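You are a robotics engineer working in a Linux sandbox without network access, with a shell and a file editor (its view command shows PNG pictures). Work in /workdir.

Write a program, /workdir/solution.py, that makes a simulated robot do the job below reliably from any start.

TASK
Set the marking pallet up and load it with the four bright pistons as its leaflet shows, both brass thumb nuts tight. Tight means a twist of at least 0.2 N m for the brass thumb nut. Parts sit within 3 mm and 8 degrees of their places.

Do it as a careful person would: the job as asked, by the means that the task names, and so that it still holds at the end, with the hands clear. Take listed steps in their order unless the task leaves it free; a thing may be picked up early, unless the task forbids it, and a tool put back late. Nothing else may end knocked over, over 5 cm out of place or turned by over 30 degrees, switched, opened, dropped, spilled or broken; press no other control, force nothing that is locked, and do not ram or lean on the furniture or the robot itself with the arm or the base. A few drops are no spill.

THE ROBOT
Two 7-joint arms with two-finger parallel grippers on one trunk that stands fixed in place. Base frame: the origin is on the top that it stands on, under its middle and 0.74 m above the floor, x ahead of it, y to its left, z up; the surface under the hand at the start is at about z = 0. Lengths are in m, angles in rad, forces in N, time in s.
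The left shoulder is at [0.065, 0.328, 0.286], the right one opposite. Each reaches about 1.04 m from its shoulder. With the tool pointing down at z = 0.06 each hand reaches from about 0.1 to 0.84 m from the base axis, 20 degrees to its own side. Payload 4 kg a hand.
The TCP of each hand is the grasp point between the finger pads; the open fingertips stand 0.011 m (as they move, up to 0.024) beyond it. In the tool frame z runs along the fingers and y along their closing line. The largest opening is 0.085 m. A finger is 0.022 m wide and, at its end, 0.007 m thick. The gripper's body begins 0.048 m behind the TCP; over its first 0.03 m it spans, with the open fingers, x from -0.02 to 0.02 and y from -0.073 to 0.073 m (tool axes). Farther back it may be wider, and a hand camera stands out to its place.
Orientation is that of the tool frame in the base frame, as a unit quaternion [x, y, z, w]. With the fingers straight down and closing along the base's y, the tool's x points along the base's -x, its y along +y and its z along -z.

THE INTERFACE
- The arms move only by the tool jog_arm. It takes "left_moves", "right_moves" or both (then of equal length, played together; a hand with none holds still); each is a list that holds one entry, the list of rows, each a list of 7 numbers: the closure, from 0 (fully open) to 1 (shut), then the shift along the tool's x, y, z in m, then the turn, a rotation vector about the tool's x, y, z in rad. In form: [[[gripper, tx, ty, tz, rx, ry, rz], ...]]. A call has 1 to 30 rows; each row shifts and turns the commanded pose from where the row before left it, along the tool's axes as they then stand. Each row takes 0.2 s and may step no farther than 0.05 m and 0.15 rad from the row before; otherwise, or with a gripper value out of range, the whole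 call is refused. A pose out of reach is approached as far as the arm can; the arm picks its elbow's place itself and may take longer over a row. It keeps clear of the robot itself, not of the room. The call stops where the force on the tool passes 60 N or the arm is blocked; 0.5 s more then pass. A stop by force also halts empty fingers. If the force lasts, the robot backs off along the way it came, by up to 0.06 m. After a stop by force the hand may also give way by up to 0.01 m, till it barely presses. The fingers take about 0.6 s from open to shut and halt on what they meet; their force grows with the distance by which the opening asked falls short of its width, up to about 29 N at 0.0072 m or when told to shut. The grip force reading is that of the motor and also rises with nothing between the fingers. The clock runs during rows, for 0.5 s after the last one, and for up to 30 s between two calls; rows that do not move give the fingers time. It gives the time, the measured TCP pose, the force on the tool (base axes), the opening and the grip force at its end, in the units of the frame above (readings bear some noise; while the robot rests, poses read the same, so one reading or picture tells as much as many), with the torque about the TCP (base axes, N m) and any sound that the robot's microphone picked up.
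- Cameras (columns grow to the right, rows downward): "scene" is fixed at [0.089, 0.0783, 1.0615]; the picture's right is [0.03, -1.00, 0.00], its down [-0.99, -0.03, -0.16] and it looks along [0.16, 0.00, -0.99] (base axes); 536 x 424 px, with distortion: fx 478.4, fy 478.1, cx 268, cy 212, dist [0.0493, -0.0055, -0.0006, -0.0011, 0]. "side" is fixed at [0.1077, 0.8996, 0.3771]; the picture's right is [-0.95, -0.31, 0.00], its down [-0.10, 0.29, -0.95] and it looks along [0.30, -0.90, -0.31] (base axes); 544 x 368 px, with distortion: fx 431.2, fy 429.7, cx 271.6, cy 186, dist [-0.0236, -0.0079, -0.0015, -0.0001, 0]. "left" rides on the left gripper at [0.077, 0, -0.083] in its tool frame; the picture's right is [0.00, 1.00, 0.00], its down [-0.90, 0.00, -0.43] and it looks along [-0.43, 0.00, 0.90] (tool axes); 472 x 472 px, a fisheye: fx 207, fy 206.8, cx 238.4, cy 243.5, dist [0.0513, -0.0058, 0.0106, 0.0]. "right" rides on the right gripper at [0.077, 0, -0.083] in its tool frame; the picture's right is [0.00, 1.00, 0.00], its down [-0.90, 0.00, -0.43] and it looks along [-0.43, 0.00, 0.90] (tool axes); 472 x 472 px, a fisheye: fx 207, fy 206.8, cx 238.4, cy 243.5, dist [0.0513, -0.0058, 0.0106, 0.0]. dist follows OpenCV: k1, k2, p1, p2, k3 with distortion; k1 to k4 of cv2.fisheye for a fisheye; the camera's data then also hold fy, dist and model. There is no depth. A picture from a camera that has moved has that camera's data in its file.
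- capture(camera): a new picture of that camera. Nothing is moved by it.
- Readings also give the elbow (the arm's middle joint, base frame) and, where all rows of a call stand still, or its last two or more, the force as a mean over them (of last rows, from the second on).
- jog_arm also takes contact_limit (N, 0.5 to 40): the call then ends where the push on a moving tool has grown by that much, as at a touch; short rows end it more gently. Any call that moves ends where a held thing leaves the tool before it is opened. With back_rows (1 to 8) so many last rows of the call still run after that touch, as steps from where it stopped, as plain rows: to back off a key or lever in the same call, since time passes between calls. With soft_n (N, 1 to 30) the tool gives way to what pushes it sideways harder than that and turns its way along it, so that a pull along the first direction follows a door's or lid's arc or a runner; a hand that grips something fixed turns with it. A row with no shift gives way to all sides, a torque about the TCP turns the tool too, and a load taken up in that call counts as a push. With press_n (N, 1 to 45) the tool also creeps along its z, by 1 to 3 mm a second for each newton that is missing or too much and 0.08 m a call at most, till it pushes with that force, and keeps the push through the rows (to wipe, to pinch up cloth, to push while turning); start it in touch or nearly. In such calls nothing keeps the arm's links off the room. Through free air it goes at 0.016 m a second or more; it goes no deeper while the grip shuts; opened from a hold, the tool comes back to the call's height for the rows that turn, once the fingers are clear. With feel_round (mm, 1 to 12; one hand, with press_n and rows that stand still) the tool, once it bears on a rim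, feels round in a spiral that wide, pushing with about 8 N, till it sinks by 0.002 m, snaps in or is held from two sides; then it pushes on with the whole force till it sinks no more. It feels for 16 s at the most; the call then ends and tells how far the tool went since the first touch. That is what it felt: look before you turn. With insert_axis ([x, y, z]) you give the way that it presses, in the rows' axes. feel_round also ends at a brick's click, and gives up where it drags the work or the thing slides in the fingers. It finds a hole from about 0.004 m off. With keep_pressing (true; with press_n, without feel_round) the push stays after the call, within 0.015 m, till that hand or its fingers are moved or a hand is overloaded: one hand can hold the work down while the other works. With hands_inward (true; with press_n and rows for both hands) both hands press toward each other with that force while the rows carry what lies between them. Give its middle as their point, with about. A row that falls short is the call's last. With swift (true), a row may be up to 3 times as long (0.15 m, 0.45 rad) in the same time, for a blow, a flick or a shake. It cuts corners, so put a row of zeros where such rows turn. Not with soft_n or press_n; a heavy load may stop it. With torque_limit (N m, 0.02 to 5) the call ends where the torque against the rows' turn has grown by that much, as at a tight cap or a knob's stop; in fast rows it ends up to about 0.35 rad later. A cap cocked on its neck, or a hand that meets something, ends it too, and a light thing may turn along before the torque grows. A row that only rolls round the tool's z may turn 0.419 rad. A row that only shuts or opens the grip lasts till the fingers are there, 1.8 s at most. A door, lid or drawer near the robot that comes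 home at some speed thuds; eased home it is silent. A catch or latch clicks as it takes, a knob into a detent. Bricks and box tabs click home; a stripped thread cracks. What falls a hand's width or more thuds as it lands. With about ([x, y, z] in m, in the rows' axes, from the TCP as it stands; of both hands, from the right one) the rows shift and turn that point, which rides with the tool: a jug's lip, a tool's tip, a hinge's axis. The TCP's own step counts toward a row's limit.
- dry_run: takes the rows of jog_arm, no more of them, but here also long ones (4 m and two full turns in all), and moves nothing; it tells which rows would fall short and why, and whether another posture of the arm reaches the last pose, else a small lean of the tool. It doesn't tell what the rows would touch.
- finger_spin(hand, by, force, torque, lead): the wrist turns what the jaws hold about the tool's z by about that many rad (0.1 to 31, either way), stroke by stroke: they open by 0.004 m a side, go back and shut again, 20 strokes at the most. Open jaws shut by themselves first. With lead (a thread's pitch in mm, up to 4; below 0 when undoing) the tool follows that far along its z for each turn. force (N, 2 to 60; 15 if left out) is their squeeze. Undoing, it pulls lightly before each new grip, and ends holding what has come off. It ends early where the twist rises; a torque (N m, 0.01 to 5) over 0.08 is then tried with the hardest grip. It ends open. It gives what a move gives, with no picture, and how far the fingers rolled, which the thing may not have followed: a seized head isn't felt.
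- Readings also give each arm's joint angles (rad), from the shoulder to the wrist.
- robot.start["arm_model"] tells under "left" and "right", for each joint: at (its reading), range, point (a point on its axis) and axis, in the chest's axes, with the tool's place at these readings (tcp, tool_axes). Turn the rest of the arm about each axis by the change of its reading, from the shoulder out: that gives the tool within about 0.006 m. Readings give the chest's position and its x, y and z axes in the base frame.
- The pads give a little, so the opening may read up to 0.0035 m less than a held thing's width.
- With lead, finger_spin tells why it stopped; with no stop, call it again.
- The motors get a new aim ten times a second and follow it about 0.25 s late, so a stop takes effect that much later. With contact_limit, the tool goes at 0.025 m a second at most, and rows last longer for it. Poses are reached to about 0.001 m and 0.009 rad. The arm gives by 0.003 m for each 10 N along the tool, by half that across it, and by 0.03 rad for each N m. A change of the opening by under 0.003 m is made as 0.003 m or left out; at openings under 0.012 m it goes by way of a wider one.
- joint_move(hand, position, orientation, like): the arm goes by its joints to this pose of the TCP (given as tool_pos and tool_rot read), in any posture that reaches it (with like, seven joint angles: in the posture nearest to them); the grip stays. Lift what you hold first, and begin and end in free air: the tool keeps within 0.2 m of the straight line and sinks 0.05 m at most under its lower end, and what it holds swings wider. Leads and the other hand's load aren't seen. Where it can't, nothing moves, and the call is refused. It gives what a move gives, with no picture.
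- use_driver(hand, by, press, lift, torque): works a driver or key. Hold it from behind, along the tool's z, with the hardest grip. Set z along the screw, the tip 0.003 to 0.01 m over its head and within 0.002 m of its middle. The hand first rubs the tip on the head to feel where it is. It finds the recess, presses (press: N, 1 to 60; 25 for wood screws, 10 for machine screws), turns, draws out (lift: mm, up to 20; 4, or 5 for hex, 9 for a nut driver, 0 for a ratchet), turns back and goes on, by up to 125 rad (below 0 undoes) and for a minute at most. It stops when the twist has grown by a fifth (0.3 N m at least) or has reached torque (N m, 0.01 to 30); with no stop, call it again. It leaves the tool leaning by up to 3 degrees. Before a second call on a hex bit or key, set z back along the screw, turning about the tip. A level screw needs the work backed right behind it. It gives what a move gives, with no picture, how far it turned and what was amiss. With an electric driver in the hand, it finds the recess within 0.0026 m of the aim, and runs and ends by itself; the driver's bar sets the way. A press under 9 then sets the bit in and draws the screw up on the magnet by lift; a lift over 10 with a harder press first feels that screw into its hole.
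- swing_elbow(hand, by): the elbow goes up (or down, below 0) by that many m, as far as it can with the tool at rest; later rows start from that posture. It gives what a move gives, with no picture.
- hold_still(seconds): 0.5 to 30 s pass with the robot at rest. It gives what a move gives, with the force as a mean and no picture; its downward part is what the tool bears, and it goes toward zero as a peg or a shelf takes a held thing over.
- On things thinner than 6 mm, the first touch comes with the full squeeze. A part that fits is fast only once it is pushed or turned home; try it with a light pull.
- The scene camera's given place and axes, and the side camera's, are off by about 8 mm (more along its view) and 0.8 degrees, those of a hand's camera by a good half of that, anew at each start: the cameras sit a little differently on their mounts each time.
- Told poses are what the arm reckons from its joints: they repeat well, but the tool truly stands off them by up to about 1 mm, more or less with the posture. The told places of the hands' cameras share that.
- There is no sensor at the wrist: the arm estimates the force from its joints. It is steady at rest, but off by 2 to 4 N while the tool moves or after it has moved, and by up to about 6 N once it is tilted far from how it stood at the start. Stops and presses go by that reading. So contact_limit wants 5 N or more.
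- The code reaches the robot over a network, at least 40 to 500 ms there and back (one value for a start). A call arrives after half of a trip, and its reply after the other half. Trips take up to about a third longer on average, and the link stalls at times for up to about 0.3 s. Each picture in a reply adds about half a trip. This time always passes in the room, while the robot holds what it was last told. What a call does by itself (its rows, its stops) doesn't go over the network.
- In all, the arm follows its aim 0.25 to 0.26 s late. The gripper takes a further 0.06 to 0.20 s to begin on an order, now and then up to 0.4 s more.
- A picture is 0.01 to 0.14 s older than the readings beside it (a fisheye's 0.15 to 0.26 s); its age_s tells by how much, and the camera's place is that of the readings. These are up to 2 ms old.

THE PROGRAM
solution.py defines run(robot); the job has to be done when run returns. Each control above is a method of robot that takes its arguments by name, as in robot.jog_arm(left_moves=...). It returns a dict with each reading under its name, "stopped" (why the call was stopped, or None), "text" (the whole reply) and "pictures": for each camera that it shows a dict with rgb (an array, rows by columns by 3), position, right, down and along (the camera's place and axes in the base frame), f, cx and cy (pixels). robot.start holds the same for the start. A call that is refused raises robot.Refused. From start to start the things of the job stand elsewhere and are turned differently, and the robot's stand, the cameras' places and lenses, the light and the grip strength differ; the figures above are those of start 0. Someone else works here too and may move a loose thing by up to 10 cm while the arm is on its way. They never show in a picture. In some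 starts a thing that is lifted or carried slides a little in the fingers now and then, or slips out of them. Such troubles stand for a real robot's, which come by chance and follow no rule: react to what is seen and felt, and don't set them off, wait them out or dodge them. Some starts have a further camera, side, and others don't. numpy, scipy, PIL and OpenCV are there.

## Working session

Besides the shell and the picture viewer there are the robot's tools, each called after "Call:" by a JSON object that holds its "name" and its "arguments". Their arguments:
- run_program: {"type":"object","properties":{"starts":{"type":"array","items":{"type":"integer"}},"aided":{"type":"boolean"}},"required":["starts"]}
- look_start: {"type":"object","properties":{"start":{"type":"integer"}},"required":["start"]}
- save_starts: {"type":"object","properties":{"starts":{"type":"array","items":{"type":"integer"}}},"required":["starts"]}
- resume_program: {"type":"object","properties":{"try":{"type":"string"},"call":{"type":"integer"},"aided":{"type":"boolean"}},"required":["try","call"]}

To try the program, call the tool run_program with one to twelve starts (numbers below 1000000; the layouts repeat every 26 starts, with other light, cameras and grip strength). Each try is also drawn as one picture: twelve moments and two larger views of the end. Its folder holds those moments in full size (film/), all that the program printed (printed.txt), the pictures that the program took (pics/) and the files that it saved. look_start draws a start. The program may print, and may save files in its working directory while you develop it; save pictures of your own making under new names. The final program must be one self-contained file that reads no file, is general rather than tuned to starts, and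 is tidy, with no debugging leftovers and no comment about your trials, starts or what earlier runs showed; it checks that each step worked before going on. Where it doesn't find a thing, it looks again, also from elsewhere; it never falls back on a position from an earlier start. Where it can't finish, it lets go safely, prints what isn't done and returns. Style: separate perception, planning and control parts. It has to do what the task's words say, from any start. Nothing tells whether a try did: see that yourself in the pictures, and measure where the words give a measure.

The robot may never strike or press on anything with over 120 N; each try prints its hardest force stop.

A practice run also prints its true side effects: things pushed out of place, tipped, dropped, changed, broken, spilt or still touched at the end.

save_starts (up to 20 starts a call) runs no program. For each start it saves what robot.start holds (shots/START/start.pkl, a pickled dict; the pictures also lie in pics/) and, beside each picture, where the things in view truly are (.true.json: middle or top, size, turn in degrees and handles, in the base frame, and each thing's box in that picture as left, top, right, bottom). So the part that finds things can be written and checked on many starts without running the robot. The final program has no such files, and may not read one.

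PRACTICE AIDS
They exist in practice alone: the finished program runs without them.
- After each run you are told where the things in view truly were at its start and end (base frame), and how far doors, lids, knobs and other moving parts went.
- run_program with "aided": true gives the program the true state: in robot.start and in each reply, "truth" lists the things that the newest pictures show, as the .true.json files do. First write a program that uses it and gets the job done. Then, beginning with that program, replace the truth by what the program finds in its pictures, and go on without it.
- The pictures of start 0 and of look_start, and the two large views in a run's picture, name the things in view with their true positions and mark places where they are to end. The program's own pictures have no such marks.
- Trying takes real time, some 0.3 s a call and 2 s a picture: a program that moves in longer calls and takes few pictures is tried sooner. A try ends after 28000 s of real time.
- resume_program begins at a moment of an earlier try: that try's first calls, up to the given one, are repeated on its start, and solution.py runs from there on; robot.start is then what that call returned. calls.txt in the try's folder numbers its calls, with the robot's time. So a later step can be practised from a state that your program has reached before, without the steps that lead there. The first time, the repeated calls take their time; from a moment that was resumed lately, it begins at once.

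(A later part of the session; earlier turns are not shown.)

Call:
{"name": "run_program", "arguments": {"starts": [4,6,19,25,2,5,9,13,14,18,8,20]}}

```text
start 4: the program ran to its end; ended at 1055 s after 327 calls; force stops 0; side effects: none; picture: runs/021_start4/film.png
truly, at the start (base frame, m): marking pallet middle [0.359, 0.269, 0.045], turned -92.0 degrees; blue spigot middle [0.255, 0.548, 0.027], turned 0.0 degrees; index pin middle [0.524, 0.468, 0.008], turned -122.0 degrees; wide bright piston middle [0.248, 0.104, 0.023], turned 120.0 degrees; red spigot middle [0.167, 0.326, 0.018], turned -97.0 degrees; index pin middle [0.349, 0.623, 0.016], turned -109.0 degrees; narrow bright piston middle [0.132, 0.213, 0.02], turned -32.0 degrees; red spigot middle [0.138, 0.451, 0.018], turned -164.0 degrees; index pin middle [0.177, 0.52, 0.016], turned -73.0 degrees; narrow bright piston middle [0.159, 0.028, 0.02], turned -103.0 degrees; blue spigot middle [0.325, 0.451, 0.027], turned 0.0 degrees; index pin middle [0.29, 0.642, 0.016], turned -129.0 degrees; wide bright piston middle [0.111, -0.072, 0.023], turned -157.0 degrees; spacer sleeve middle [0.438, 0.57, 0.046], turned -90.0 degrees; spacer sleeve middle [0.438, 0.522, 0.046], turned -90.0 degrees; mask plate middle [0.428, -0.019, 0.013], turned -76.0 degrees
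truly, at the end (base frame, m): marking pallet middle [0.359, 0.268, 0.045], turned -92.0 degrees; blue spigot middle [0.41, 0.226, 0.025], turned 88.0 degrees; index pin middle [0.167, 0.121, 0.007], turned 89.0 degrees; wide bright piston middle [0.248, 0.104, 0.023], turned 120.0 degrees; red spigot middle [0.304, 0.23, 0.029], turned -92.0 degrees; index pin middle [0.443, 0.305, 0.024], turned -171.0 degrees; narrow bright piston middle [0.132, 0.213, 0.02], turned -32.0 degrees; red spigot middle [0.416, 0.306, 0.029], turned 88.0 degrees; index pin middle [0.279, 0.312, 0.024], turned -120.0 degrees; narrow bright piston middle [0.159, 0.028, 0.02], turned -103.0 degrees; blue spigot middle [0.309, 0.31, 0.025], turned -92.0 degrees; index pin middle [0.44, 0.225, 0.024], turned 170.0 degrees; wide bright piston middle [0.111, -0.072, 0.023], turned -157.0 degrees; spacer sleeve middle [0.438, 0.57, 0.046], turned -90.0 degrees; spacer sleeve middle [0.438, 0.522, 0.046], turned -90.0 degrees; mask plate middle [0.428, -0.019, 0.013], turned -76.0 degrees
5  0.8] op 13.9 t 1008 stopped in row 5 (right hand): TOUCH
  #308 r jog_a  [149.6 120.2  28.3] e[ 0.3  0.1 -0.1] F[ 0.  -0.5 -0.1] op 22.3 t 1009 
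  #309 r jog_a  [149.  119.2  77.7] e[-0.3 -0.9 -0.7] F[-0.2  0.3 -0.8] op 22.3 t 1011 
  #310 capture
     seated index pin (167.9 121.0 7.3) yaw -90.6 tilt 89.6 sc 0.85 gr 0.84 L vs release d [-0.9 -0.2  0.3] r [-0.2 -1.4 -0. ] vs goal 
     focus index pin (166.5 120.9 7.2) yaw -90.4 tilt 80.0 sc 0.85 gr 0.81 L d [ 0.1 -0.2  1.3] r [-9.6  0.4 -0.1]
  #311 r jog_a  [149.2 120.  147.8] e[-0.1 -0.1 -0.6] F[-0.8 -0.3 -1.9] op 22.3 t 1015 
== STATE 311 index pin
== PICK index pin (166.5 120.9 7.2) yaw -90.4 tilt 80.0 sc 0.85 gr 0.81 L right cost 4.6 pitch 50 goal 2.3s
  #312 r joint  [115.  121.4  88.9] e F[-0.3 -0.6 -0.2] op 22.3 t 1019 
  #313 r jog_a  [115.1 121.5  89.2] e[ 0.3 -0.3  0.2] F[-0.1 -0.8 -0.2] op 22.3 t 1020 
  #314 capture
     focus index pin (168.3 121.0 6.9) yaw -89.2 tilt 86.8 sc 0.91 gr 0.97 L d [-0.1  0.  -1.8] r [6.8 1.4 0. ]
  #315 r jog_a  [107.6 120.3  82. ] e[0.5 0.  0. ] F[-0.2 -0.6 -0.5] op 22.3 t 1024 
  #316 r jog_a {'contact_limit': 9} [149.1 120.6  26.2] e[ 0.  -0.2  0.3] F[-2.1 -0.2 -0.3] op 22.3 t 1030 
  #317 capture
     focus index pin (173.2 122.3 1.1) yaw -88.0 tilt 73.8 sc 0.83 gr 0.67 L d [-1.4 -5.4 -5.2] r [-12.9   1.3   0.2]
  #318 r jog_a  [107.2 120.5  81.9] e[ 0.1  0.2 -0.1] F[ 0.8 -0.9 -1.1] op 22.3 t 1034 
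the index pin is not where it was seen
== STATE 318 index pin
== PICK index pin (173.2 122.3 1.1) yaw -88.0 tilt 73.8 sc 0.83 gr 0.67 L right cost 5.7 pitch 40 goal 1.3s
  #319 REFUSED joint_move it found no way there; nothing moved
  #320 r jog_a {'contact_limit': 12} [107.7 120.4 111.8] e[ 0.6  0.1 -0.2] F[-1.2  0.1 -0.7] op 22.3 t 1038 
  #321 REFUSED joint_move it found no way there; nothing moved
  #322 r jog_a {'contact_limit': 12} [107.8 120.4 142.3] e[0.7 0.1 0.3] F[-0.6  0.8 -0.7] op 22.3 t 1041 
  #323 REFUSED joint_move it found no way there; nothing moved
  #324 r jog_a {'contact_limit': 12} [108.  120.2 171.6] e[ 0.9 -0.1 -0.4] F[-1.  -0.5 -0.8] op 22.3 t 1044 
found no way for the arm
  #325 r joint  [416.1 -66.4 272.7] e F[-0.9 -0.8 -1.2] op 22.3 t 1048 
  #326 r joint  [ 476.8 -386.6  379.3] e F[0.3 1.1 0. ] op 22.3 t 1051 
  #327 r joint  [ 308.  -623.   497.6] e F[ 0.1  0.6 -1.4] op 22.3 t 1055 
Not done: 1 x index pin, 2 x wide piston, 2 x narrow piston, 1 x key, 2 x spacer sleeve, 1 x mask plate, 2 x thumb nut
real 1943 s cpu 292 s calls 327

start 6: the program ran to its end; ended at 1296 s after 374 calls; force stops 0; side effects: none; picture: runs/021_start6/film.png
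truly, at the start (base frame, m): marking pallet middle [0.245, 0.46, 0.045], turned -90.0 degrees; blue spigot middle [0.024, 0.533, 0.017], turned 35.0 degrees; index pin middle [0.085, 0.72, 0.016], turned -38.0 degrees; wide bright piston middle [0.161, 0.271, 0.023], turned 52.0 degrees; red spigot middle [0.086, 0.641, 0.023], turned 117.0 degrees; index pin middle [0.408, 0.455, 0.016], turned 66.0 degrees; narrow bright piston middle [0.029, 0.239, 0.02], turned 62.0 degrees; red spigot middle [-0.009, 0.767, 0.018], turned -104.0 degrees; index pin middle [0.231, 0.828, 0.016], turned -117.0 degrees; narrow bright piston middle [0.043, 0.43, 0.02], turned 118.0 degrees; blue spigot middle [0.547, 0.778, 0.017], turned -80.0 degrees; index pin middle [0.439, 0.756, 0.016], turned -1.0 degrees; wide bright piston middle [0.153, 0.151, 0.023], turned 30.0 degrees; spacer sleeve middle [0.338, 0.77, 0.046], turned -90.0 degrees; spacer sleeve middle [0.338, 0.722, 0.046], turned -90.0 degrees; mask plate middle [0.357, 0.222, 0.013], turned -90.0 degrees
truly, at the end (base frame, m): marking pallet middle [0.245, 0.46, 0.045], turned -90.0 degrees; blue spigot middle [0.192, 0.5, 0.025], turned -89.0 degrees; index pin middle [0.327, 0.42, 0.024], turned -53.0 degrees; wide bright piston middle [0.205, 0.499, 0.047], turned 90.0 degrees; red spigot middle [0.191, 0.42, 0.029], turned -92.0 degrees; index pin middle [0.327, 0.501, 0.024], turned -170.0 degrees; narrow bright piston middle [0.285, 0.5, 0.051], turned 95.0 degrees; red spigot middle [0.299, 0.5, 0.029], turned 91.0 degrees; index pin middle [0.163, 0.421, 0.024], turned 2.0 degrees; narrow bright piston middle [0.205, 0.42, 0.051], turned 85.0 degrees; blue spigot middle [0.297, 0.42, 0.025], turned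 90.0 degrees; index pin middle [0.163, 0.5, 0.024], turned -136.0 degrees; wide bright piston middle [0.285, 0.419, 0.047], turned 93.0 degrees; spacer sleeve middle [0.338, 0.77, 0.046], turned -90.0 degrees; spacer sleeve middle [0.338, 0.722, 0.046], turned -90.0 degrees; mask plate middle [0.357, 0.222, 0.013], turned -90.0 degrees
.3 -0.5  1.1] op 85.3 t 1249 
  #364 capture
  #365 l joint  [191.2 514.5 174.7] e F[1.6 0.3 1. ] op 85.3 t 1262 
  #366 l jog_a {'contact_limit': 12} [190.7 514.4 204.9] e[-0.2  0.5 -0.1] F[ 1.6 -0.1 -0.2] op 85.3 t 1264 
  #367 l joint  [190.8 514.  175.1] e F[ 1.9 -0.2  2. ] op 85.3 t 1266 
  #368 l jog_a {'contact_limit': 12} [190.9 513.8 205. ] e[ 0.  -0.1 -0. ] F[0.5 0.4 0.9] op 85.3 t 1268 
  #369 l joint  [190.9 513.9 174.9] e F[1.4 0.7 3. ] op 85.3 t 1270 
  #370 l jog_a {'contact_limit': 12} [191.  513.7 204.8] e[ 0.1 -0.2 -0.2] F[ 1.   0.  -0.6] op 85.3 t 1272 
     pallet sup 0.94 n 259 d [-0.1 -0.   0. ] r [0. 0. 0.]
     seated index pin (327.2 500.2 23.5) yaw 121.0 tilt 0.1 sc 0.94 gr 1.20 S vs release d [ 0.6 -0.1 -0.1] r [-0. -0.  0.] vs goal d [ 0.4  0.  -0.5] r [-0.   0.1  0. ]
     seated index pin (326.7 419.8 23.7) yaw -13.0 tilt 0.1 sc 0.80 gr 1.20 S vs release d [-0.5 -0.2 -0.1] r [-0.  0.  0.] vs goal d [-0.1  0.8 -0.3] r [ 0.1 -0.  -0. ]
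     seated index pin (163.1 499.1 23.9) yaw -135.3 tilt 0.1 sc 0.82 gr 1.19 S vs release d [ 0.1 -0.  -0.1] r [-0.1  0.1 -0. ] vs goal d [ 0.2 -0.1 -0.1] r [0.  0.1 0. ]
     seated index pin (163.9 419.4 23.6) yaw 119.3 tilt 0.1 sc 0.74 gr 1.19 S vs release d [ 0.1 -1.1 -0.3] r [-0. -0.  0.] vs goal d [-0.2  0.4 -0.4] r [-0.   0.1  0. ]
     seated wide piston (285.3 418.8 23.4) yaw 90.2 tilt 0.2 sc 0.54 gr 1.15 S vs release d [-0.5 -0.4 -0.2] r [-0.1  0.1  0. ] vs goal d [-0.9  0.2 -0.6] r [0.2 0.1 0. ]
     seated wide piston (204.5 499.3 23.4) yaw 90.4 tilt 0.4 sc 0.62 gr 1.14 S vs release d [-0.  -0.2 -0.6] r [0.3 0.1 0.2] vs goal d [ 0.1 -0.7 -0.6] r [-0.4  0.1  0.2]
     seated narrow piston (205.7 419.5 30.9) yaw -89.8 tilt 0.2 sc 0.60 gr 1.10 S vs release d [ 0.6  0.2 -0.4] r [-0.2  0.1  0. ] vs goal d [-0.1  0.2 -0.1] r [-0.2  0.2  0. ]
     seated narrow piston (285.3 500.0 31.7) yaw 90.2 tilt 0.2 sc 0.69 gr 1.11 S vs release d [0.  0.7 0. ] r [-0.1 -0.1  0. ] vs goal d [ 0.3 -0.1  0.7] r [-0.2 -0.1  0. ]
  #371 l joint  [306.  588.2 126.9] e F[0.5 0.1 1.7] op 85.3 t 1290 
  #372 l jog_a  [305.9 588.1 126.8] e[0.2 0.3 0. ] F[0.7 0.  1.5] op 85.3 t 1291 
  #373 capture
     focus key (360.5 642.5 20.0) yaw 91.1 tilt 0.0 sc 0.79 gr 0.80 S d [ 0.4  0.3 39.5] r [-180.    2.    0.]
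found no way to bring the key to its place
  #374 l joint  [308.2 623.6 497.4] e F[2.3 0.2 0.4] op 85.3 t 1296 
Not done: 1 x key, 2 x spacer sleeve, 1 x mask plate, 2 x thumb nut
real 2053 s cpu 298 s calls 374

start 19: the program did not end by itself; ended at 235 s after 66 calls; force stops 0; side effects: none; picture: runs/021_start19/film.png
truly, at the start (base frame, m): marking pallet middle [0.345, 0.36, 0.045], turned -90.0 degrees; blue spigot middle [0.104, 0.664, 0.017], turned 44.0 degrees; index pin middle [0.198, 0.587, 0.007], turned -87.0 degrees; wide bright piston middle [0.182, 0.334, 0.023], turned 152.0 degrees; red spigot middle [0.197, 0.501, 0.018], turned -170.0 degrees; index pin middle [0.385, 0.72, 0.016], turned -171.0 degrees; narrow bright piston middle [0.103, 0.157, 0.02], turned 13.0 degrees; red spigot middle [0.325, 0.646, 0.031], turned 0.0 degrees; index pin middle [0.181, 0.398, 0.016], turned -27.0 degrees; narrow bright piston middle [0.158, 0.25, 0.02], turned -89.0 degrees; blue spigot middle [0.325, 0.551, 0.027], turned 0.0 degrees; index pin middle [0.626, 0.609, 0.016], turned -139.0 degrees; wide bright piston middle [0.258, 0.19, 0.023], turned -161.0 degrees; spacer sleeve middle [0.438, 0.67, 0.046], turned -90.0 degrees; spacer sleeve middle [0.438, 0.622, 0.046], turned -90.0 degrees; mask plate middle [0.448, 0.115, 0.013], turned -87.0 degrees
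truly, at the end (base frame, m): marking pallet middle [0.345, 0.36, 0.045], turned -90.0 degrees; blue spigot middle [0.104, 0.664, 0.017], turned 44.0 degrees; index pin middle [0.198, 0.587, 0.007], turned -87.0 degrees; wide bright piston middle [0.182, 0.334, 0.023], turned 152.0 degrees; red spigot middle [0.197, 0.501, 0.018], turned -170.0 degrees; index pin middle [0.385, 0.72, 0.016], turned -171.0 degrees; narrow bright piston middle [0.103, 0.157, 0.02], turned 13.0 degrees; red spigot middle [0.325, 0.646, 0.031], turned 0.0 degrees; index pin middle [0.181, 0.398, 0.016], turned -27.0 degrees; narrow bright piston middle [0.158, 0.25, 0.02], turned -89.0 degrees; blue spigot middle [0.325, 0.551, 0.027], turned 0.0 degrees; index pin middle [0.626, 0.609, 0.016], turned -139.0 degrees; wide bright piston middle [0.258, 0.19, 0.023], turned -161.0 degrees; spacer sleeve middle [0.438, 0.67, 0.046], turned -90.0 degrees; spacer sleeve middle [0.438, 0.622, 0.046], turned -90.0 degrees; mask plate middle [0.448, 0.115, 0.013], turned -87.0 degrees
85.2 t 184 
  #49 l jog_a  [314.5  25.8 187.2] e[0.1 0.2 0.2] F[ 0.3  0.7 -0.8] op 85.2 t 185 
  #50 capture
  #51 l joint  [511.2 -13.9 186.7] e F[ 0.5  0.6 -0.1] op 85.2 t 193 
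  #52 l jog_a  [511.3 -13.5 186.7] e[-0.2 -0.2 -0.3] F[0.5 0.7 0. ] op 85.2 t 194 
  #53 capture
  #54 l joint  [102.4 -79.8 160.2] e F[ 1.8  0.3 -0.2] op 85.2 t 200 
  #55 l jog_a  [102.6 -79.9 160.2] e[-0.2  0.1 -0.5] F[ 1.8  0.3 -0.2] op 85.2 t 201 
  #56 capture
     + blue spigot (-74.6 -393.9 22.0) yaw 157.3 tilt 89.9 sc 0.62 gr 1.98 L
     update 9.5 s
  #57 l joint  [146.4   8.6 161.1] e F[2.2 0.1 0.8] op 85.2 t 214 
  #58 l jog_a  [146.3   8.6 160.9] e[-0.  -0.   0.2] F[2.2 0.2 0.7] op 85.2 t 215 
  #59 capture
== SURVEY
     blue spigot (325.2 563.8 20.0) yaw -0.2 tilt 0.0 sc 0.94 gr 0.96 S
     blue spigot (98.5 668.8 -0.0) yaw 45.0 tilt 22.3 sc 0.50 gr 0.99 L
     blue spigot (-74.6 -393.9 22.0) yaw 157.3 tilt 89.9 sc 0.62 gr 1.98 L
     index pin (181.1 398.7 16.0) yaw -0.3 tilt 0.0 sc 0.98 gr 1.26 S
     index pin (196.7 580.8 11.8) yaw 18.5 tilt 51.7 sc 0.65 gr 1.68 L
     index pin (385.0 720.1 20.0) yaw -0.2 tilt 0.0 sc 0.99 gr 1.37 S
     index pin (625.3 609.1 16.0) yaw -0.1 tilt 0.0 sc 0.81 gr 1.44 S
     key (460.2 543.8 20.0) yaw 88.8 tilt 0.0 sc 0.80 gr 1.16 S
     mask plate (448.4 115.5 0.0) yaw 93.2 tilt 0.0 sc 1.02 gr 1.64 S
     narrow piston (158.4 250.3 -0.0) yaw -88.3 tilt 0.0 sc 1.00 gr 0.93 S
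     narrow piston (103.0 157.3 0.0) yaw 10.0 tilt 0.0 sc 1.11 gr 0.79 S
     red spigot (200.0 485.8 10.9) yaw -170.2 tilt 12.4 sc 0.89 gr 0.90 L
     red spigot (325.2 660.7 20.0) yaw -0.2 tilt 0.0 sc 0.99 gr 1.23 S
     spacer sleeve (438.1 623.0 20.0) yaw -0.2 tilt 0.0 sc 1.03 gr 1.11 S
     spacer sleeve (438.2 670.6 20.0) yaw -0.0 tilt 0.0 sc 1.05 gr 1.16 S
     thumb nut (485.6 614.5 20.0) yaw -1.1 tilt 0.0 sc 0.99 gr 1.18 S
     thumb nut (485.7 670.0 20.0) yaw -0.2 tilt 0.0 sc 0.85 gr 1.23 S
     wide piston (182.0 334.3 -0.0) yaw -44.1 tilt 0.0 sc 0.95 gr 1.07 S
     wide piston (257.7 190.5 -0.0) yaw 64.0 tilt 0.0 sc 0.95 gr 1.08 S
== STATE 59 blue spigot
  #60 l joint  [339.5 165.3 173.5] e F[0.8 0.4 0.4] op 85.2 t 222 
  #61 l joint  [370.4 405.7 187. ] e F[ 0.4 -0.3  0.9] op 85.2 t 229 
  #62 l jog_a  [370.4 405.6 186.8] e[ 0.5 -0.  -0.2] F[ 0.4 -0.2  0.8] op 85.2 t 230 
  #63 capture
  #64 l joint  [284.2 595.7 186.9] e F[0.4 0.5 1.3] op 85.2 t 234 
  #65 l jog_a  [284.6 595.4 187. ] e[ 0.2 -0.2  0. ] F[0.6 0.5 1.3] op 85.2 t 234 
  #66 capture

start 25: the program ran to its end; ended at 2633 s after 882 calls; force stops 0; side effects: none; picture: runs/021_start25/film.png
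truly, at the start (base frame, m): marking pallet middle [0.345, 0.313, 0.045], turned 177.0 degrees; blue spigot middle [0.077, 0.58, 0.017], turned 136.0 degrees; index pin middle [0.433, 0.776, 0.016], turned 64.0 degrees; wide bright piston middle [0.151, 0.2, 0.023], turned -68.0 degrees; red spigot middle [0.066, 0.689, 0.018], turned -55.0 degrees; index pin middle [0.539, 0.767, 0.016], turned 161.0 degrees; narrow bright piston middle [0.177, 0.366, 0.02], turned -82.0 degrees; red spigot middle [0.509, 0.686, 0.018], turned -88.0 degrees; index pin middle [0.384, 0.496, 0.016], turned 151.0 degrees; narrow bright piston middle [0.039, 0.136, 0.02], turned -47.0 degrees; blue spigot middle [0.227, 0.483, 0.017], turned 105.0 degrees; index pin middle [0.306, 0.766, 0.007], turned -180.0 degrees; wide bright piston middle [0.239, 0.141, 0.023], turned 31.0 degrees; spacer sleeve middle [0.388, 0.72, 0.046], turned -90.0 degrees; spacer sleeve middle [0.388, 0.672, 0.046], turned -90.0 degrees; mask plate middle [0.415, 0.087, 0.013], turned 167.0 degrees
truly, at the end (base frame, m): marking pallet middle [0.345, 0.313, 0.045], turned 177.0 degrees; blue spigot middle [0.302, 0.263, 0.025], turned -3.0 degrees; index pin middle [0.39, 0.392, 0.024], turned 75.0 degrees; wide bright piston middle [0.388, 0.351, 0.047], turned -4.0 degrees; red spigot middle [0.304, 0.369, 0.029], turned -166.0 degrees; index pin middle [0.381, 0.228, 0.024], turned 114.0 degrees; narrow bright piston middle [0.306, 0.355, 0.051], turned 11.0 degrees; red spigot middle [0.382, 0.256, 0.029], turned -3.0 degrees; index pin middle [0.301, 0.233, 0.024], turned 57.0 degrees; narrow bright piston middle [0.383, 0.27, 0.051], turned -1.0 degrees; blue spigot middle [0.388, 0.363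, 0.025], turned 177.0 degrees; index pin middle [0.311, 0.397, 0.023], turned -120.0 degrees; wide bright piston middle [0.303, 0.275, 0.047], turned 0.0 degrees; spacer sleeve middle [0.257, 0.318, 0.044], turned -18.0 degrees; spacer sleeve middle [0.433, 0.308, 0.044], turned -143.0 degrees; mask plate middle [0.344, 0.313, 0.083], turned 177.0 degrees
a  [260.2 318.  125.1] e[0.5 0.2 0.6] F[0.9 1.4 2.5] op 25.9 t 2541 
  #869 l jog_a {'contact_limit': 8.0} [260.2 317.5 113.4] e[ 0.5 -0.3  1.4] F[-1.7  2.4  3.7] op 25.9 t 2543 stopped in row 5: TOUCH
  #870 l finge {'by': 25, 'force': 15, 'torque': 0.32000000000000006, 'lead': 1.25} [260.4 317.8 119.2] e F[ 1.9 -0.7  0.4] op 0.0 t 2606 fingers rolled: 13.456 | strokes: 5 | stopped: the grip shut on nothing
  #871 l finge {'by': 25, 'force': 15, 'torque': 0.32000000000000006, 'lead': 1.25} [260.4 317.8 119.2] e F[ 2.  -0.7  0.3] op 0.0 t 2609 fingers rolled: 0.0 | strokes: 0 | stopped: the jaws are shut, and hold nothing
  #872 l finge {'by': 25, 'force': 15, 'torque': 0.32000000000000006, 'lead': 1.25} [260.4 317.8 119.2] e F[ 1.9 -0.6  0.3] op 0.0 t 2611 fingers rolled: 0.0 | strokes: 0 | stopped: the jaws are shut, and hold nothing
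  #873 l finge {'by': 25, 'force': 15, 'torque': 0.32000000000000006, 'lead': 1.25} [260.4 317.8 119.2] e F[ 1.9 -0.6  0.4] op 0.0 t 2613 fingers rolled: 0.0 | strokes: 0 | stopped: the jaws are shut, and hold nothing
  #874 l finge {'by': 25, 'force': 15, 'torque': 0.32000000000000006, 'lead': 1.25} [260.4 317.8 119.2] e F[ 2.  -0.6  0.3] op 0.0 t 2616 fingers rolled: 0.0 | strokes: 0 | stopped: the jaws are shut, and hold nothing
  #875 l finge {'by': 25, 'force': 15, 'torque': 0.32000000000000006, 'lead': 1.25} [260.4 317.8 119.2] e F[ 1.9 -0.7  0.2] op 0.0 t 2618 fingers rolled: 0.0 | strokes: 0 | stopped: the jaws are shut, and hold nothing
  #876 l finge {'by': 25, 'force': 15, 'torque': 0.32000000000000006, 'lead': 1.25} [260.4 317.8 119.2] e F[ 1.9 -0.7  0.3] op 0.0 t 2620 fingers rolled: 0.0 | strokes: 0 | stopped: the jaws are shut, and hold nothing
  #877 l jog_a  [260.4 317.8 119.2] e[0. 0. 0.] F[1.2 0.4 0.4] op 34.7 t 2621 
  #878 l jog_a  [260.5 317.4 168.8] e[ 0.1 -0.4 -0.4] F[-0.1 -0.1  0.3] op 34.7 t 2623 
  #879 capture
     seated thumb nut (258.6 316.7 74.2) yaw -81.6 tilt 0.1 sc 0.78 gr 0.95 S vs release d [1.  0.9 0.7] r [ 0.  -0.1 -0. ] vs goal d [-1.1  0.8  0.7] r [0.1 0.1 0. ]
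     focus thumb nut (258.4 316.7 74.2) yaw -81.7 tilt 0.1 sc 0.82 gr 0.90 S d [-0.1 -0.2  0. ] r [ 0.  -0.  -0.1]
  #880 l jog_a  [260.4 317.5 168.6] e[ 0.  -0.3 -0.6] F[0.  0.  0.3] op 34.7 t 2625 
a thumb nut does not get tight
  #881 l joint  [330.2 455.8 245.3] e F[ 0.2 -0.9  1.3] op 34.7 t 2629 
  #882 l joint  [307.9 623.7 497.2] e F[-0.3 -0.3  1. ] op 34.7 t 2633 
Not done: 1 x thumb nut
real 3941 s cpu 270 s calls 882

start 2: the program did not end by itself; ended at 300 s after 101 calls; force stops 0; side effects: none; picture: runs/021_start2/film.png
truly, at the start (base frame, m): marking pallet middle [0.293, 0.508, 0.045], turned -179.0 degrees; blue spigot middle [0.205, 0.798, 0.027], turned 0.0 degrees; index pin middle [0.016, 0.715, 0.016], turned 45.0 degrees; wide bright piston middle [0.034, 0.44, 0.023], turned -83.0 degrees; red spigot middle [0.111, 0.661, 0.018], turned 113.0 degrees; index pin middle [0.132, 0.75, 0.016], turned 149.0 degrees; narrow bright piston middle [0.059, 0.211, 0.02], turned 57.0 degrees; red spigot middle [0.382, 0.879, 0.018], turned 98.0 degrees; index pin middle [0.452, 0.472, 0.016], turned 26.0 degrees; narrow bright piston middle [0.215, 0.33, 0.02], turned -124.0 degrees; blue spigot middle [0.275, 0.701, 0.027], turned 0.0 degrees; index pin middle [0.183, 0.897, 0.016], turned 124.0 degrees; wide bright piston middle [0.255, 0.205, 0.023], turned 60.0 degrees; spacer sleeve middle [0.388, 0.82, 0.046], turned -90.0 degrees; spacer sleeve middle [0.388, 0.772, 0.046], turned -90.0 degrees; mask plate middle [0.403, 0.259, 0.013], turned -88.0 degrees
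truly, at the end (base frame, m): marking pallet middle [0.293, 0.508, 0.045], turned -179.0 degrees; blue spigot middle [0.254, 0.456, 0.025], turned 0.0 degrees; index pin middle [0.016, 0.715, 0.016], turned 45.0 degrees; wide bright piston middle [0.034, 0.44, 0.023], turned -83.0 degrees; red spigot middle [0.111, 0.661, 0.018], turned 113.0 degrees; index pin middle [0.132, 0.75, 0.016], turned 149.0 degrees; narrow bright piston middle [0.059, 0.211, 0.02], turned 57.0 degrees; red spigot middle [0.382, 0.879, 0.018], turned 98.0 degrees; index pin middle [0.452, 0.472, 0.016], turned 26.0 degrees; narrow bright piston middle [0.215, 0.33, 0.02], turned -124.0 degrees; blue spigot middle [0.333, 0.561, 0.025], turned -180.0 degrees; index pin middle [0.183, 0.897, 0.016], turned 124.0 degrees; wide bright piston middle [0.255, 0.205, 0.023], turned 60.0 degrees; spacer sleeve middle [0.388, 0.82, 0.046], turned -90.0 degrees; spacer sleeve middle [0.388, 0.772, 0.046], turned -90.0 degrees; mask plate middle [0.403, 0.259, 0.013], turned -88.0 degrees
.6  0.1 -0.1] F[ 0.7 -0.9 -0.2] op 41.2 t 256 
  #80 l jog_a {'contact_limit': 9} [275.9 712.3  56.9] e[ 0.4 -0.3  0. ] F[ 0.6 -1.   1. ] op 41.2 t 260 
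  #81 capture
     focus blue spigot (275.4 712.4 20.0) yaw -0.3 tilt 0.0 sc 0.90 gr 0.64 S d [-0.1 -0.2  0. ] r [-0.  -0.   0.1]
  #82 l jog_a  [276.  712.4  57.2] e[ 0.5 -0.2  0.3] F[ 0.6 -0.6  1. ] op 14.8 t 262 
  #83 l jog_a  [275.2 712.3 166.4] e[-0.3 -0.3 -0.5] F[ 0.   0.4 -1.9] op 14.8 t 264 
== PUT (333.6 548.0 18.0) yaw -179.5 tilt 0.0 cost 0.2
  #84 l joint  [333.4 547.6 166.6] e F[-0.2  1.  -2.2] op 14.8 t 273 
  #85 l jog_a  [333.4 547.7 166.7] e[ 0.4 -0.3 -0.2] F[-0.2  0.9 -2. ] op 14.8 t 274 
  #86 capture
     held sup 0.80 n 201 shift [ 0.6  0.5 -0.1] rot [ 0.1  0.8 -0.1]
     pallet sup 0.96 n 381 d [-0.1 -0.3 -0.2] r [-0.  0.  0.]
  #87 l jog_a  [333.1 549.1 166.8] e[ 0.2  0.4 -0.1] F[ 1.1 -1.  -0.4] op 14.8 t 275 
  #88 l jog_a {'contact_limit': 12} [333.5 548.4  70.5] e[ 0.6 -0.3 -1.3] F[ 0.5 -0.3 -1.9] op 14.8 t 280 
  #89 capture
     held sup 0.80 n 212 shift [0.3 0.2 0.1] rot [ 0.2  0.9 -0.1]
     pallet sup 0.92 n 329 d [0.1 0.3 0.2] r [-0.1 -0.  -0. ]
  #90 l jog_a  [333.7 548.3  66.4] e[ 0.6 -0.6 -0.6] F[-0.1 -0.7 -0.9] op 14.8 t 281 
  #91 l jog_a {'contact_limit': 8.0} [333.4 548.7  55.7] e[ 0.3 -0.2  2.7] F[ 0.2 -0.8  0.2] op 14.8 t 282 stopped in row 5: TOUCH
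  #92 l jog_a  [334.2 548.6  55.7] e[ 1.1 -0.3  0. ] F[ 0.3 -0.9 -1. ] op 24.4 t 283 
  #93 l jog_a  [334.1 548.1 105.5] e[ 1.  -0.8 -0.2] F[ 0.6  0.  -1.1] op 24.4 t 285 
  #94 capture
     seated blue spigot (333.6 548.0 17.7) yaw -179.8 tilt 0.3 sc 0.87 gr 0.86 S vs release d [-0.1  0.  -0.3] r [-0.2  0.1 -0.4] vs goal d [-0.1  0.  -0.3] r [-0.2  0.1 -0.3]
     pallet sup 0.95 n 379 d [ 0.1  0.1 -0.2] r [-0.  -0.1  0. ]
  #95 l jog_a  [333.8 548.1 166.7] e[ 0.7 -0.8 -0.2] F[ 1.1 -1.6 -1.8] op 24.4 t 287 
== STATE 95 red spigot
== PICK red spigot (95.9 654.4 10.7) yaw 113.0 tilt 12.4 sc 0.94 gr 1.08 L left cost 0.6 pitch 0 goal 0.8s
  #96 l joint  [118.2 663.2 121.8] e F[ 1.4 -1.6  0. ] op 24.4 t 293 
  #97 l jog_a  [118.2 663.2 121.8] e[-0.3 -0.6 -0.1] F[ 1.4 -1.7  0. ] op 38.4 t 294 
  #98 capture
     focus red spigot (96.0 654.4 10.7) yaw 113.1 tilt 12.2 sc 0.95 gr 0.95 L d [-0.1 -0.1  0.1] r [-0.2  0.4  0. ]
  #99 l jog_a  [118.2 664.4 121.8] e[ 0.2  0.1 -0.2] F[ 1.1 -1.8 -0.7] op 38.4 t 296 
  #100 l jog_a {'contact_limit': 9} [104.6 658.1  53. ] e[ 0.1 -0.1 -0.6] F[ 1.2 -1.3  0.1] op 38.4 t 300 
  #101 capture

start 5: the program did not end by itself; ended at 469 s after 195 calls; force stops 0; side effects: none; picture: runs/021_start5/film.png
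truly, at the start (base frame, m): marking pallet middle [0.299, 0.214, 0.045], turned -90.0 degrees; blue spigot middle [0.144, 0.495, 0.019], turned -113.0 degrees; index pin middle [0.285, 0.577, 0.016], turned 169.0 degrees; wide bright piston middle [0.084, 0.152, 0.023], turned -17.0 degrees; red spigot middle [0.205, 0.399, 0.031], turned 0.0 degrees; index pin middle [0.494, 0.51, 0.016], turned -7.0 degrees; narrow bright piston middle [0.037, -0.105, 0.02], turned -140.0 degrees; red spigot middle [0.347, 0.576, 0.018], turned -91.0 degrees; index pin middle [0.189, 0.576, 0.016], turned -118.0 degrees; narrow bright piston middle [0.191, -0.077, 0.02], turned -65.0 degrees; blue spigot middle [0.589, 0.469, 0.017], turned 40.0 degrees; index pin middle [0.137, 0.362, 0.016], turned 54.0 degrees; wide bright piston middle [0.212, 0.052, 0.023], turned -137.0 degrees; spacer sleeve middle [0.388, 0.52, 0.046], turned -90.0 degrees; spacer sleeve middle [0.388, 0.472, 0.046], turned -90.0 degrees; mask plate middle [0.37, -0.066, 0.013], turned -83.0 degrees
truly, at the end (base frame, m): marking pallet middle [0.299, 0.214, 0.045], turned -90.0 degrees; blue spigot middle [0.247, 0.254, 0.025], turned -90.0 degrees; index pin middle [0.285, 0.577, 0.016], turned 169.0 degrees; wide bright piston middle [0.084, 0.152, 0.023], turned -17.0 degrees; red spigot middle [0.245, 0.174, 0.029], turned -89.0 degrees; index pin middle [0.382, 0.253, 0.024], turned -7.0 degrees; narrow bright piston middle [0.037, -0.105, 0.02], turned -140.0 degrees; red spigot middle [0.354, 0.253, 0.029], turned 90.0 degrees; index pin middle [0.189, 0.576, 0.016], turned -118.0 degrees; narrow bright piston middle [0.191, -0.077, 0.02], turned -65.0 degrees; blue spigot middle [0.351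, 0.174, 0.025], turned 90.0 degrees; index pin middle [0.137, 0.362, 0.016], turned 54.0 degrees; wide bright piston middle [0.212, 0.052, 0.023], turned -137.0 degrees; spacer sleeve middle [0.388, 0.52, 0.046], turned -90.0 degrees; spacer sleeve middle [0.388, 0.472, 0.046], turned -90.0 degrees; mask plate middle [0.37, -0.066, 0.013], turned -83.0 degrees
cus index pin (494.5 510.2 16.0) yaw -2.0 tilt 0.0 sc 0.94 gr 0.64 S d [-0. -0.  0.] r [-0.   0.   0.3]
  #174 l jog_a  [494.1 510.4  44.6] e[-0.4  0.1  0.4] F[ 0.8 -0.2 -0.9] op 13.7 t 430 
  #175 l jog_a  [494.9 509.9 164. ] e[ 0.4 -0.4 -0.2] F[ 1.6  0.  -0.1] op 13.7 t 432 
== PUT (381.5 253.6 24.0) yaw -2.2 tilt 0.0 cost 0.6
  #176 l joint  [380.6 253.7 164.2] e F[ 1.5  0.2 -1.3] op 13.7 t 435 
  #177 l jog_a  [381.  253.9 164.1] e[ 0.1  0.3 -0.3] F[ 1.3  0.3 -1.6] op 13.7 t 436 
  #178 capture
     held sup 0.71 n 48 shift [-0.3 -0.8 -0. ] rot [-0.1 -0.5 -0. ]
     pallet sup 0.92 n 219 d [-0.5  0.6  0.6] r [-0. -0. -0.]
  #179 l jog_a  [381.  252.9 163.8] e[-0.3 -0.  -0.6] F[ 2.1  0.1 -1.1] op 13.7 t 437 
  #180 l jog_a {'contact_limit': 12} [381.7 252.6  76.4] e[ 0.4 -0.3  1. ] F[1.6 0.9 0.4] op 13.7 t 442 
  #181 capture
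     held sup 0.69 n 45 shift [-0.1  0.1  0.2] rot [ 0.   0.1 -0. ]
     pallet sup 0.90 n 174 d [ 0.1 -0.2  0.2] r [ 0. -0.  0.]
     tab hole off by [-0.3  0.2 -0.2]
  #182 l jog_a  [381.  253.6  71.1] e[-0.1  0.4  0.5] F[1.4 0.7 0.2] op 13.7 t 443 
  #183 l jog_a {'contact_limit': 8.0} [381.6 253.3  64.4] e[0.5 0.1 0.3] F[ 1.1  0.2 -0.3] op 13.7 t 444 
  #184 l jog_a  [381.6 253.3  64.8] e[0.2 0.3 0.7] F[ 1.2 -0.2 -0.4] op 13.7 t 445 
  #185 l jog_a {'contact_limit': 8.0} [381.6 253.1  52.5] e[0.2 0.1 1.9] F[-0.2 -0.9  0.1] op 13.7 t 447 
  #186 l jog_a  [381.9 253.1  51.4] e[0.5 0.1 0.8] F[ 1.7 -1.  -0.9] op 22.7 t 448 
  #187 l jog_a  [382.  253.3 101.4] e[0.6 0.3 0.8] F[ 1.5  0.3 -1.1] op 22.7 t 450 
  #188 capture
     seated index pin (381.2 254.2 23.8) yaw -2.0 tilt 0.0 sc 0.70 gr 0.87 S vs release d [-0.4  0.5 -0.2] r [0. 0. 0.] vs goal d [ 0.5  0.4 -0.2] r [ 0. -0.  0.]
     pallet sup 0.89 n 187 d [-0.2 -0.5  0.2] r [ 0. -0.  0.]
  #189 l jog_a  [381.5 253.2 165.9] e[0.1 0.2 1.5] F[ 0.9  0.8 -0.9] op 22.7 t 451 
== STATE 189 index pin
== PICK index pin (189.3 576.8 20.0) yaw 1.2 tilt 0.0 sc 0.99 gr 0.99 S left cost 1.0 pitch 8 goal 3.4s
  #190 l joint  [198.1 585.2 117.2] e F[ 2.6 -0.2 -0.7] op 22.7 t 462 
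  #191 l jog_a  [198.2 585.2 117.2] e[ 0.2 -0.3 -0.2] F[ 2.5 -0.3 -0.6] op 39.5 t 463 
  #192 capture
     focus index pin (189.4 576.6 20.0) yaw 3.1 tilt 0.0 sc 1.08 gr 0.93 S d [ 0.  -0.1  0. ] r [-0.   0.   1.8]
  #193 l jog_a  [198.2 585.2 117.2] e[ 0.1 -0.1 -0.2] F[ 2.5 -0.4 -0.8] op 39.5 t 465 
  #194 l jog_a {'contact_limit': 9} [190.9 578.3  48. ] e[-0.3 -0.1 -0.1] F[1.9 0.7 0.6] op 39.5 t 468 
  #195 capture

start 9: the program ran to its end; ended at 1801 s after 538 calls; force stops 0; side effects: none; picture: runs/021_start9/film.png
truly, at the start (base frame, m): marking pallet middle [0.249, 0.561, 0.045], turned -3.0 degrees; blue spigot middle [0.165, 0.881, 0.017], turned 25.0 degrees; index pin middle [0.455, 0.924, 0.016], turned 19.0 degrees; wide bright piston middle [0.057, 0.487, 0.023], turned 75.0 degrees; red spigot middle [0.058, 0.757, 0.018], turned -75.0 degrees; index pin middle [0.619, 0.919, 0.016], turned -167.0 degrees; narrow bright piston middle [0.465, 0.507, 0.02], turned 129.0 degrees; red spigot middle [0.162, 0.731, 0.018], turned -135.0 degrees; index pin middle [0.473, 0.661, 0.016], turned -23.0 degrees; narrow bright piston middle [0.269, 0.331, 0.02], turned 162.0 degrees; blue spigot middle [0.612, 0.842, 0.017], turned 115.0 degrees; index pin middle [0.39, 0.923, 0.016], turned -170.0 degrees; wide bright piston middle [0.16, 0.303, 0.023], turned 175.0 degrees; spacer sleeve middle [0.438, 0.87, 0.046], turned -90.0 degrees; spacer sleeve middle [0.438, 0.822, 0.046], turned -90.0 degrees; mask plate middle [0.429, 0.274, 0.013], turned -81.0 degrees
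truly, at the end (base frame, m): marking pallet middle [0.249, 0.561, 0.045], turned -3.0 degrees; blue spigot middle [0.292, 0.611, 0.025], turned 176.0 degrees; wide bright piston middle [0.207, 0.524, 0.047], turned -3.0 degrees; red spigot middle [0.212, 0.618, 0.029], turned 176.0 degrees; index pin middle [0.294, 0.641, 0.024], turned 32.0 degrees; narrow bright piston middle [0.212, 0.604, 0.051], turned 177.0 degrees; red spigot middle [0.286, 0.505, 0.029], turned -3.0 degrees; index pin middle [0.214, 0.646, 0.024], turned 21.0 degrees; narrow bright piston middle [0.287, 0.519, 0.051], turned 177.0 degrees; blue spigot middle [0.206, 0.511, 0.025], turned -3.0 degrees; index pin middle [0.205, 0.481, 0.024], turned -38.0 degrees; wide bright piston middle [0.292, 0.599, 0.047], turned 174.0 degrees; spacer sleeve middle [0.337, 0.556, 0.044], turned 107.0 degrees; spacer sleeve middle [0.161, 0.566, 0.044], turned 71.0 degrees; mask plate middle [0.248, 0.561, 0.083], turned -3.0 degrees; lot tag middle [0.33, 0.472, 0.038], turned 177.0 degrees
520 l jog_a  [161.2 566.2 111.2] e[-0.1 -0.4  0.7] F[-0.3 -1.  -0.7] op 35.2 t 1368 
== TWIST -0.020
  #521 l jog_a  [161.2 566.2 111.2] e[-0.1 -0.4  0.7] F[-0.2 -0.9 -0.7] op 14.9 t 1369 
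  #522 l jog_a  [161.1 566.3 111.2] e[-0.2 -0.3  0.7] F[ 1.6 -2.4 -0.7] op 14.9 t 1370 
  #523 l jog_a  [161.  566.3 111.2] e[-0.3 -0.3  0.7] F[ 1.5 -2.3 -0.5] op 35.2 t 1371 
== TWIST 0.000
  #524 l jog_a  [161.  566.3 111.2] e[-0.3 -0.3  0.7] F[ 1.6 -2.3 -0.5] op 14.9 t 1372 
  #525 l jog_a  [161.1 566.2 111.2] e[-0.2 -0.4  0.7] F[ 0.5 -1.1  2.4] op 14.9 t 1374 
  #526 l jog_a  [161.1 566.2 111.2] e[-0.2 -0.4  0.7] F[ 0.5 -1.   1.9] op 35.2 t 1375 
== TWIST 0.000
  #527 l finge {'by': 25, 'force': 15, 'torque': 0.32000000000000006, 'lead': 1.25} [161.3 566.1 109.4] e F[ 0.7 -2.6  0.1] op 24.0 t 1436 fingers rolled: 14.835 | strokes: 6
  #528 l finge {'by': 25, 'force': 15, 'torque': 0.32000000000000006, 'lead': 1.25} [161.1 566.2 109.1] e F[ 1.4 -1.9  0.3] op 24.0 t 1508 fingers rolled: 15.708 | strokes: 6
  #529 l finge {'by': 25, 'force': 15, 'torque': 0.32000000000000006, 'lead': 1.25} [160.3 565.8 109.1] e F[ 0.5 -1.3  0.9] op 24.0 t 1580 fingers rolled: 15.708 | strokes: 6
  #530 l finge {'by': 25, 'force': 15, 'torque': 0.32000000000000006, 'lead': 1.25} [160.  566.3 109.6] e F[ 1.9 -3.2 -0.3] op 24.0 t 1651 fingers rolled: 15.708 | strokes: 6
  #531 l finge {'by': 25, 'force': 15, 'torque': 0.32000000000000006, 'lead': 1.25} [160.3 566.  111.2] e F[-1.4 -1.3  0.5] op 24.8 t 1723 fingers rolled: 15.708 | strokes: 6
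  #532 l finge {'by': 25, 'force': 15, 'torque': 0.32000000000000006, 'lead': 1.25} [160.9 565.8 110.4] e F[ 0.6 -0.9  0.1] op 24.0 t 1785 fingers rolled: 12.566 | strokes: 5
  #533 l jog_a  [161.  565.8 110.4] e[0.1 0.  0. ] F[ 0.6 -0.8  0.2] op 35.2 t 1786 
  #534 l jog_a  [160.8 565.4 160.4] e[-0.1 -0.4  0. ] F[ 0.  -2.5  0.1] op 35.2 t 1788 
  #535 capture
     seated thumb nut (161.1 564.9 73.3) yaw -137.1 tilt 0.0 sc 0.55 gr 0.93 S vs release d [ 2.1  1.  -0.2] r [ 0. -0. -0.] vs goal d [-0.7 -2.3 -0.2] r [-0.  0. -0.]
     focus thumb nut (158.5 565.2 73.3) yaw -136.9 tilt 0.0 sc 0.79 gr 0.88 S d [ 1.7 -1.9 -0. ] r [-0.  -0.   0.2]
  #536 l jog_a  [160.7 565.4 160.4] e[-0.2 -0.4  0. ] F[ 0.1 -2.5  0. ] op 35.2 t 1790 
a thumb nut does not get tight
  #537 l joint  [202.9 598.3 233.6] e F[ 0.2 -1.8 -0.7] op 35.2 t 1795 
  #538 l joint  [308.3 622.9 497.3] e F[ 1.2 -0.2 -0.9] op 35.2 t 1801 
Not done: 1 x thumb nut
real 2916 s cpu 214 s calls 538

start 13: the program did not end by itself; ended at 369 s after 155 calls; force stops 0; side effects: none; picture: runs/021_start13/film.png
truly, at the start (base frame, m): marking pallet middle [0.286, 0.613, 0.045], turned -96.0 degrees; blue spigot middle [0.228, 0.972, 0.021], turned 35.0 degrees; index pin middle [0.056, 0.878, 0.016], turned 62.0 degrees; wide bright piston middle [0.08, 0.521, 0.023], turned 84.0 degrees; red spigot middle [0.205, 0.799, 0.031], turned 0.0 degrees; index pin middle [0.062, 0.603, 0.016], turned -53.0 degrees; narrow bright piston middle [0.061, 0.425, 0.02], turned -132.0 degrees; red spigot middle [0.112, 0.826, 0.018], turned -18.0 degrees; index pin middle [0.446, 0.583, 0.016], turned 8.0 degrees; narrow bright piston middle [0.264, 0.441, 0.02], turned -98.0 degrees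; blue spigot middle [0.275, 0.801, 0.027], turned 0.0 degrees; index pin middle [0.142, 0.56, 0.016], turned 27.0 degrees; wide bright piston middle [0.224, 0.302, 0.023], turned -162.0 degrees; spacer sleeve middle [0.388, 0.92, 0.046], turned -90.0 degrees; spacer sleeve middle [0.388, 0.872, 0.046], turned -90.0 degrees; mask plate middle [0.407, 0.372, 0.013], turned -90.0 degrees
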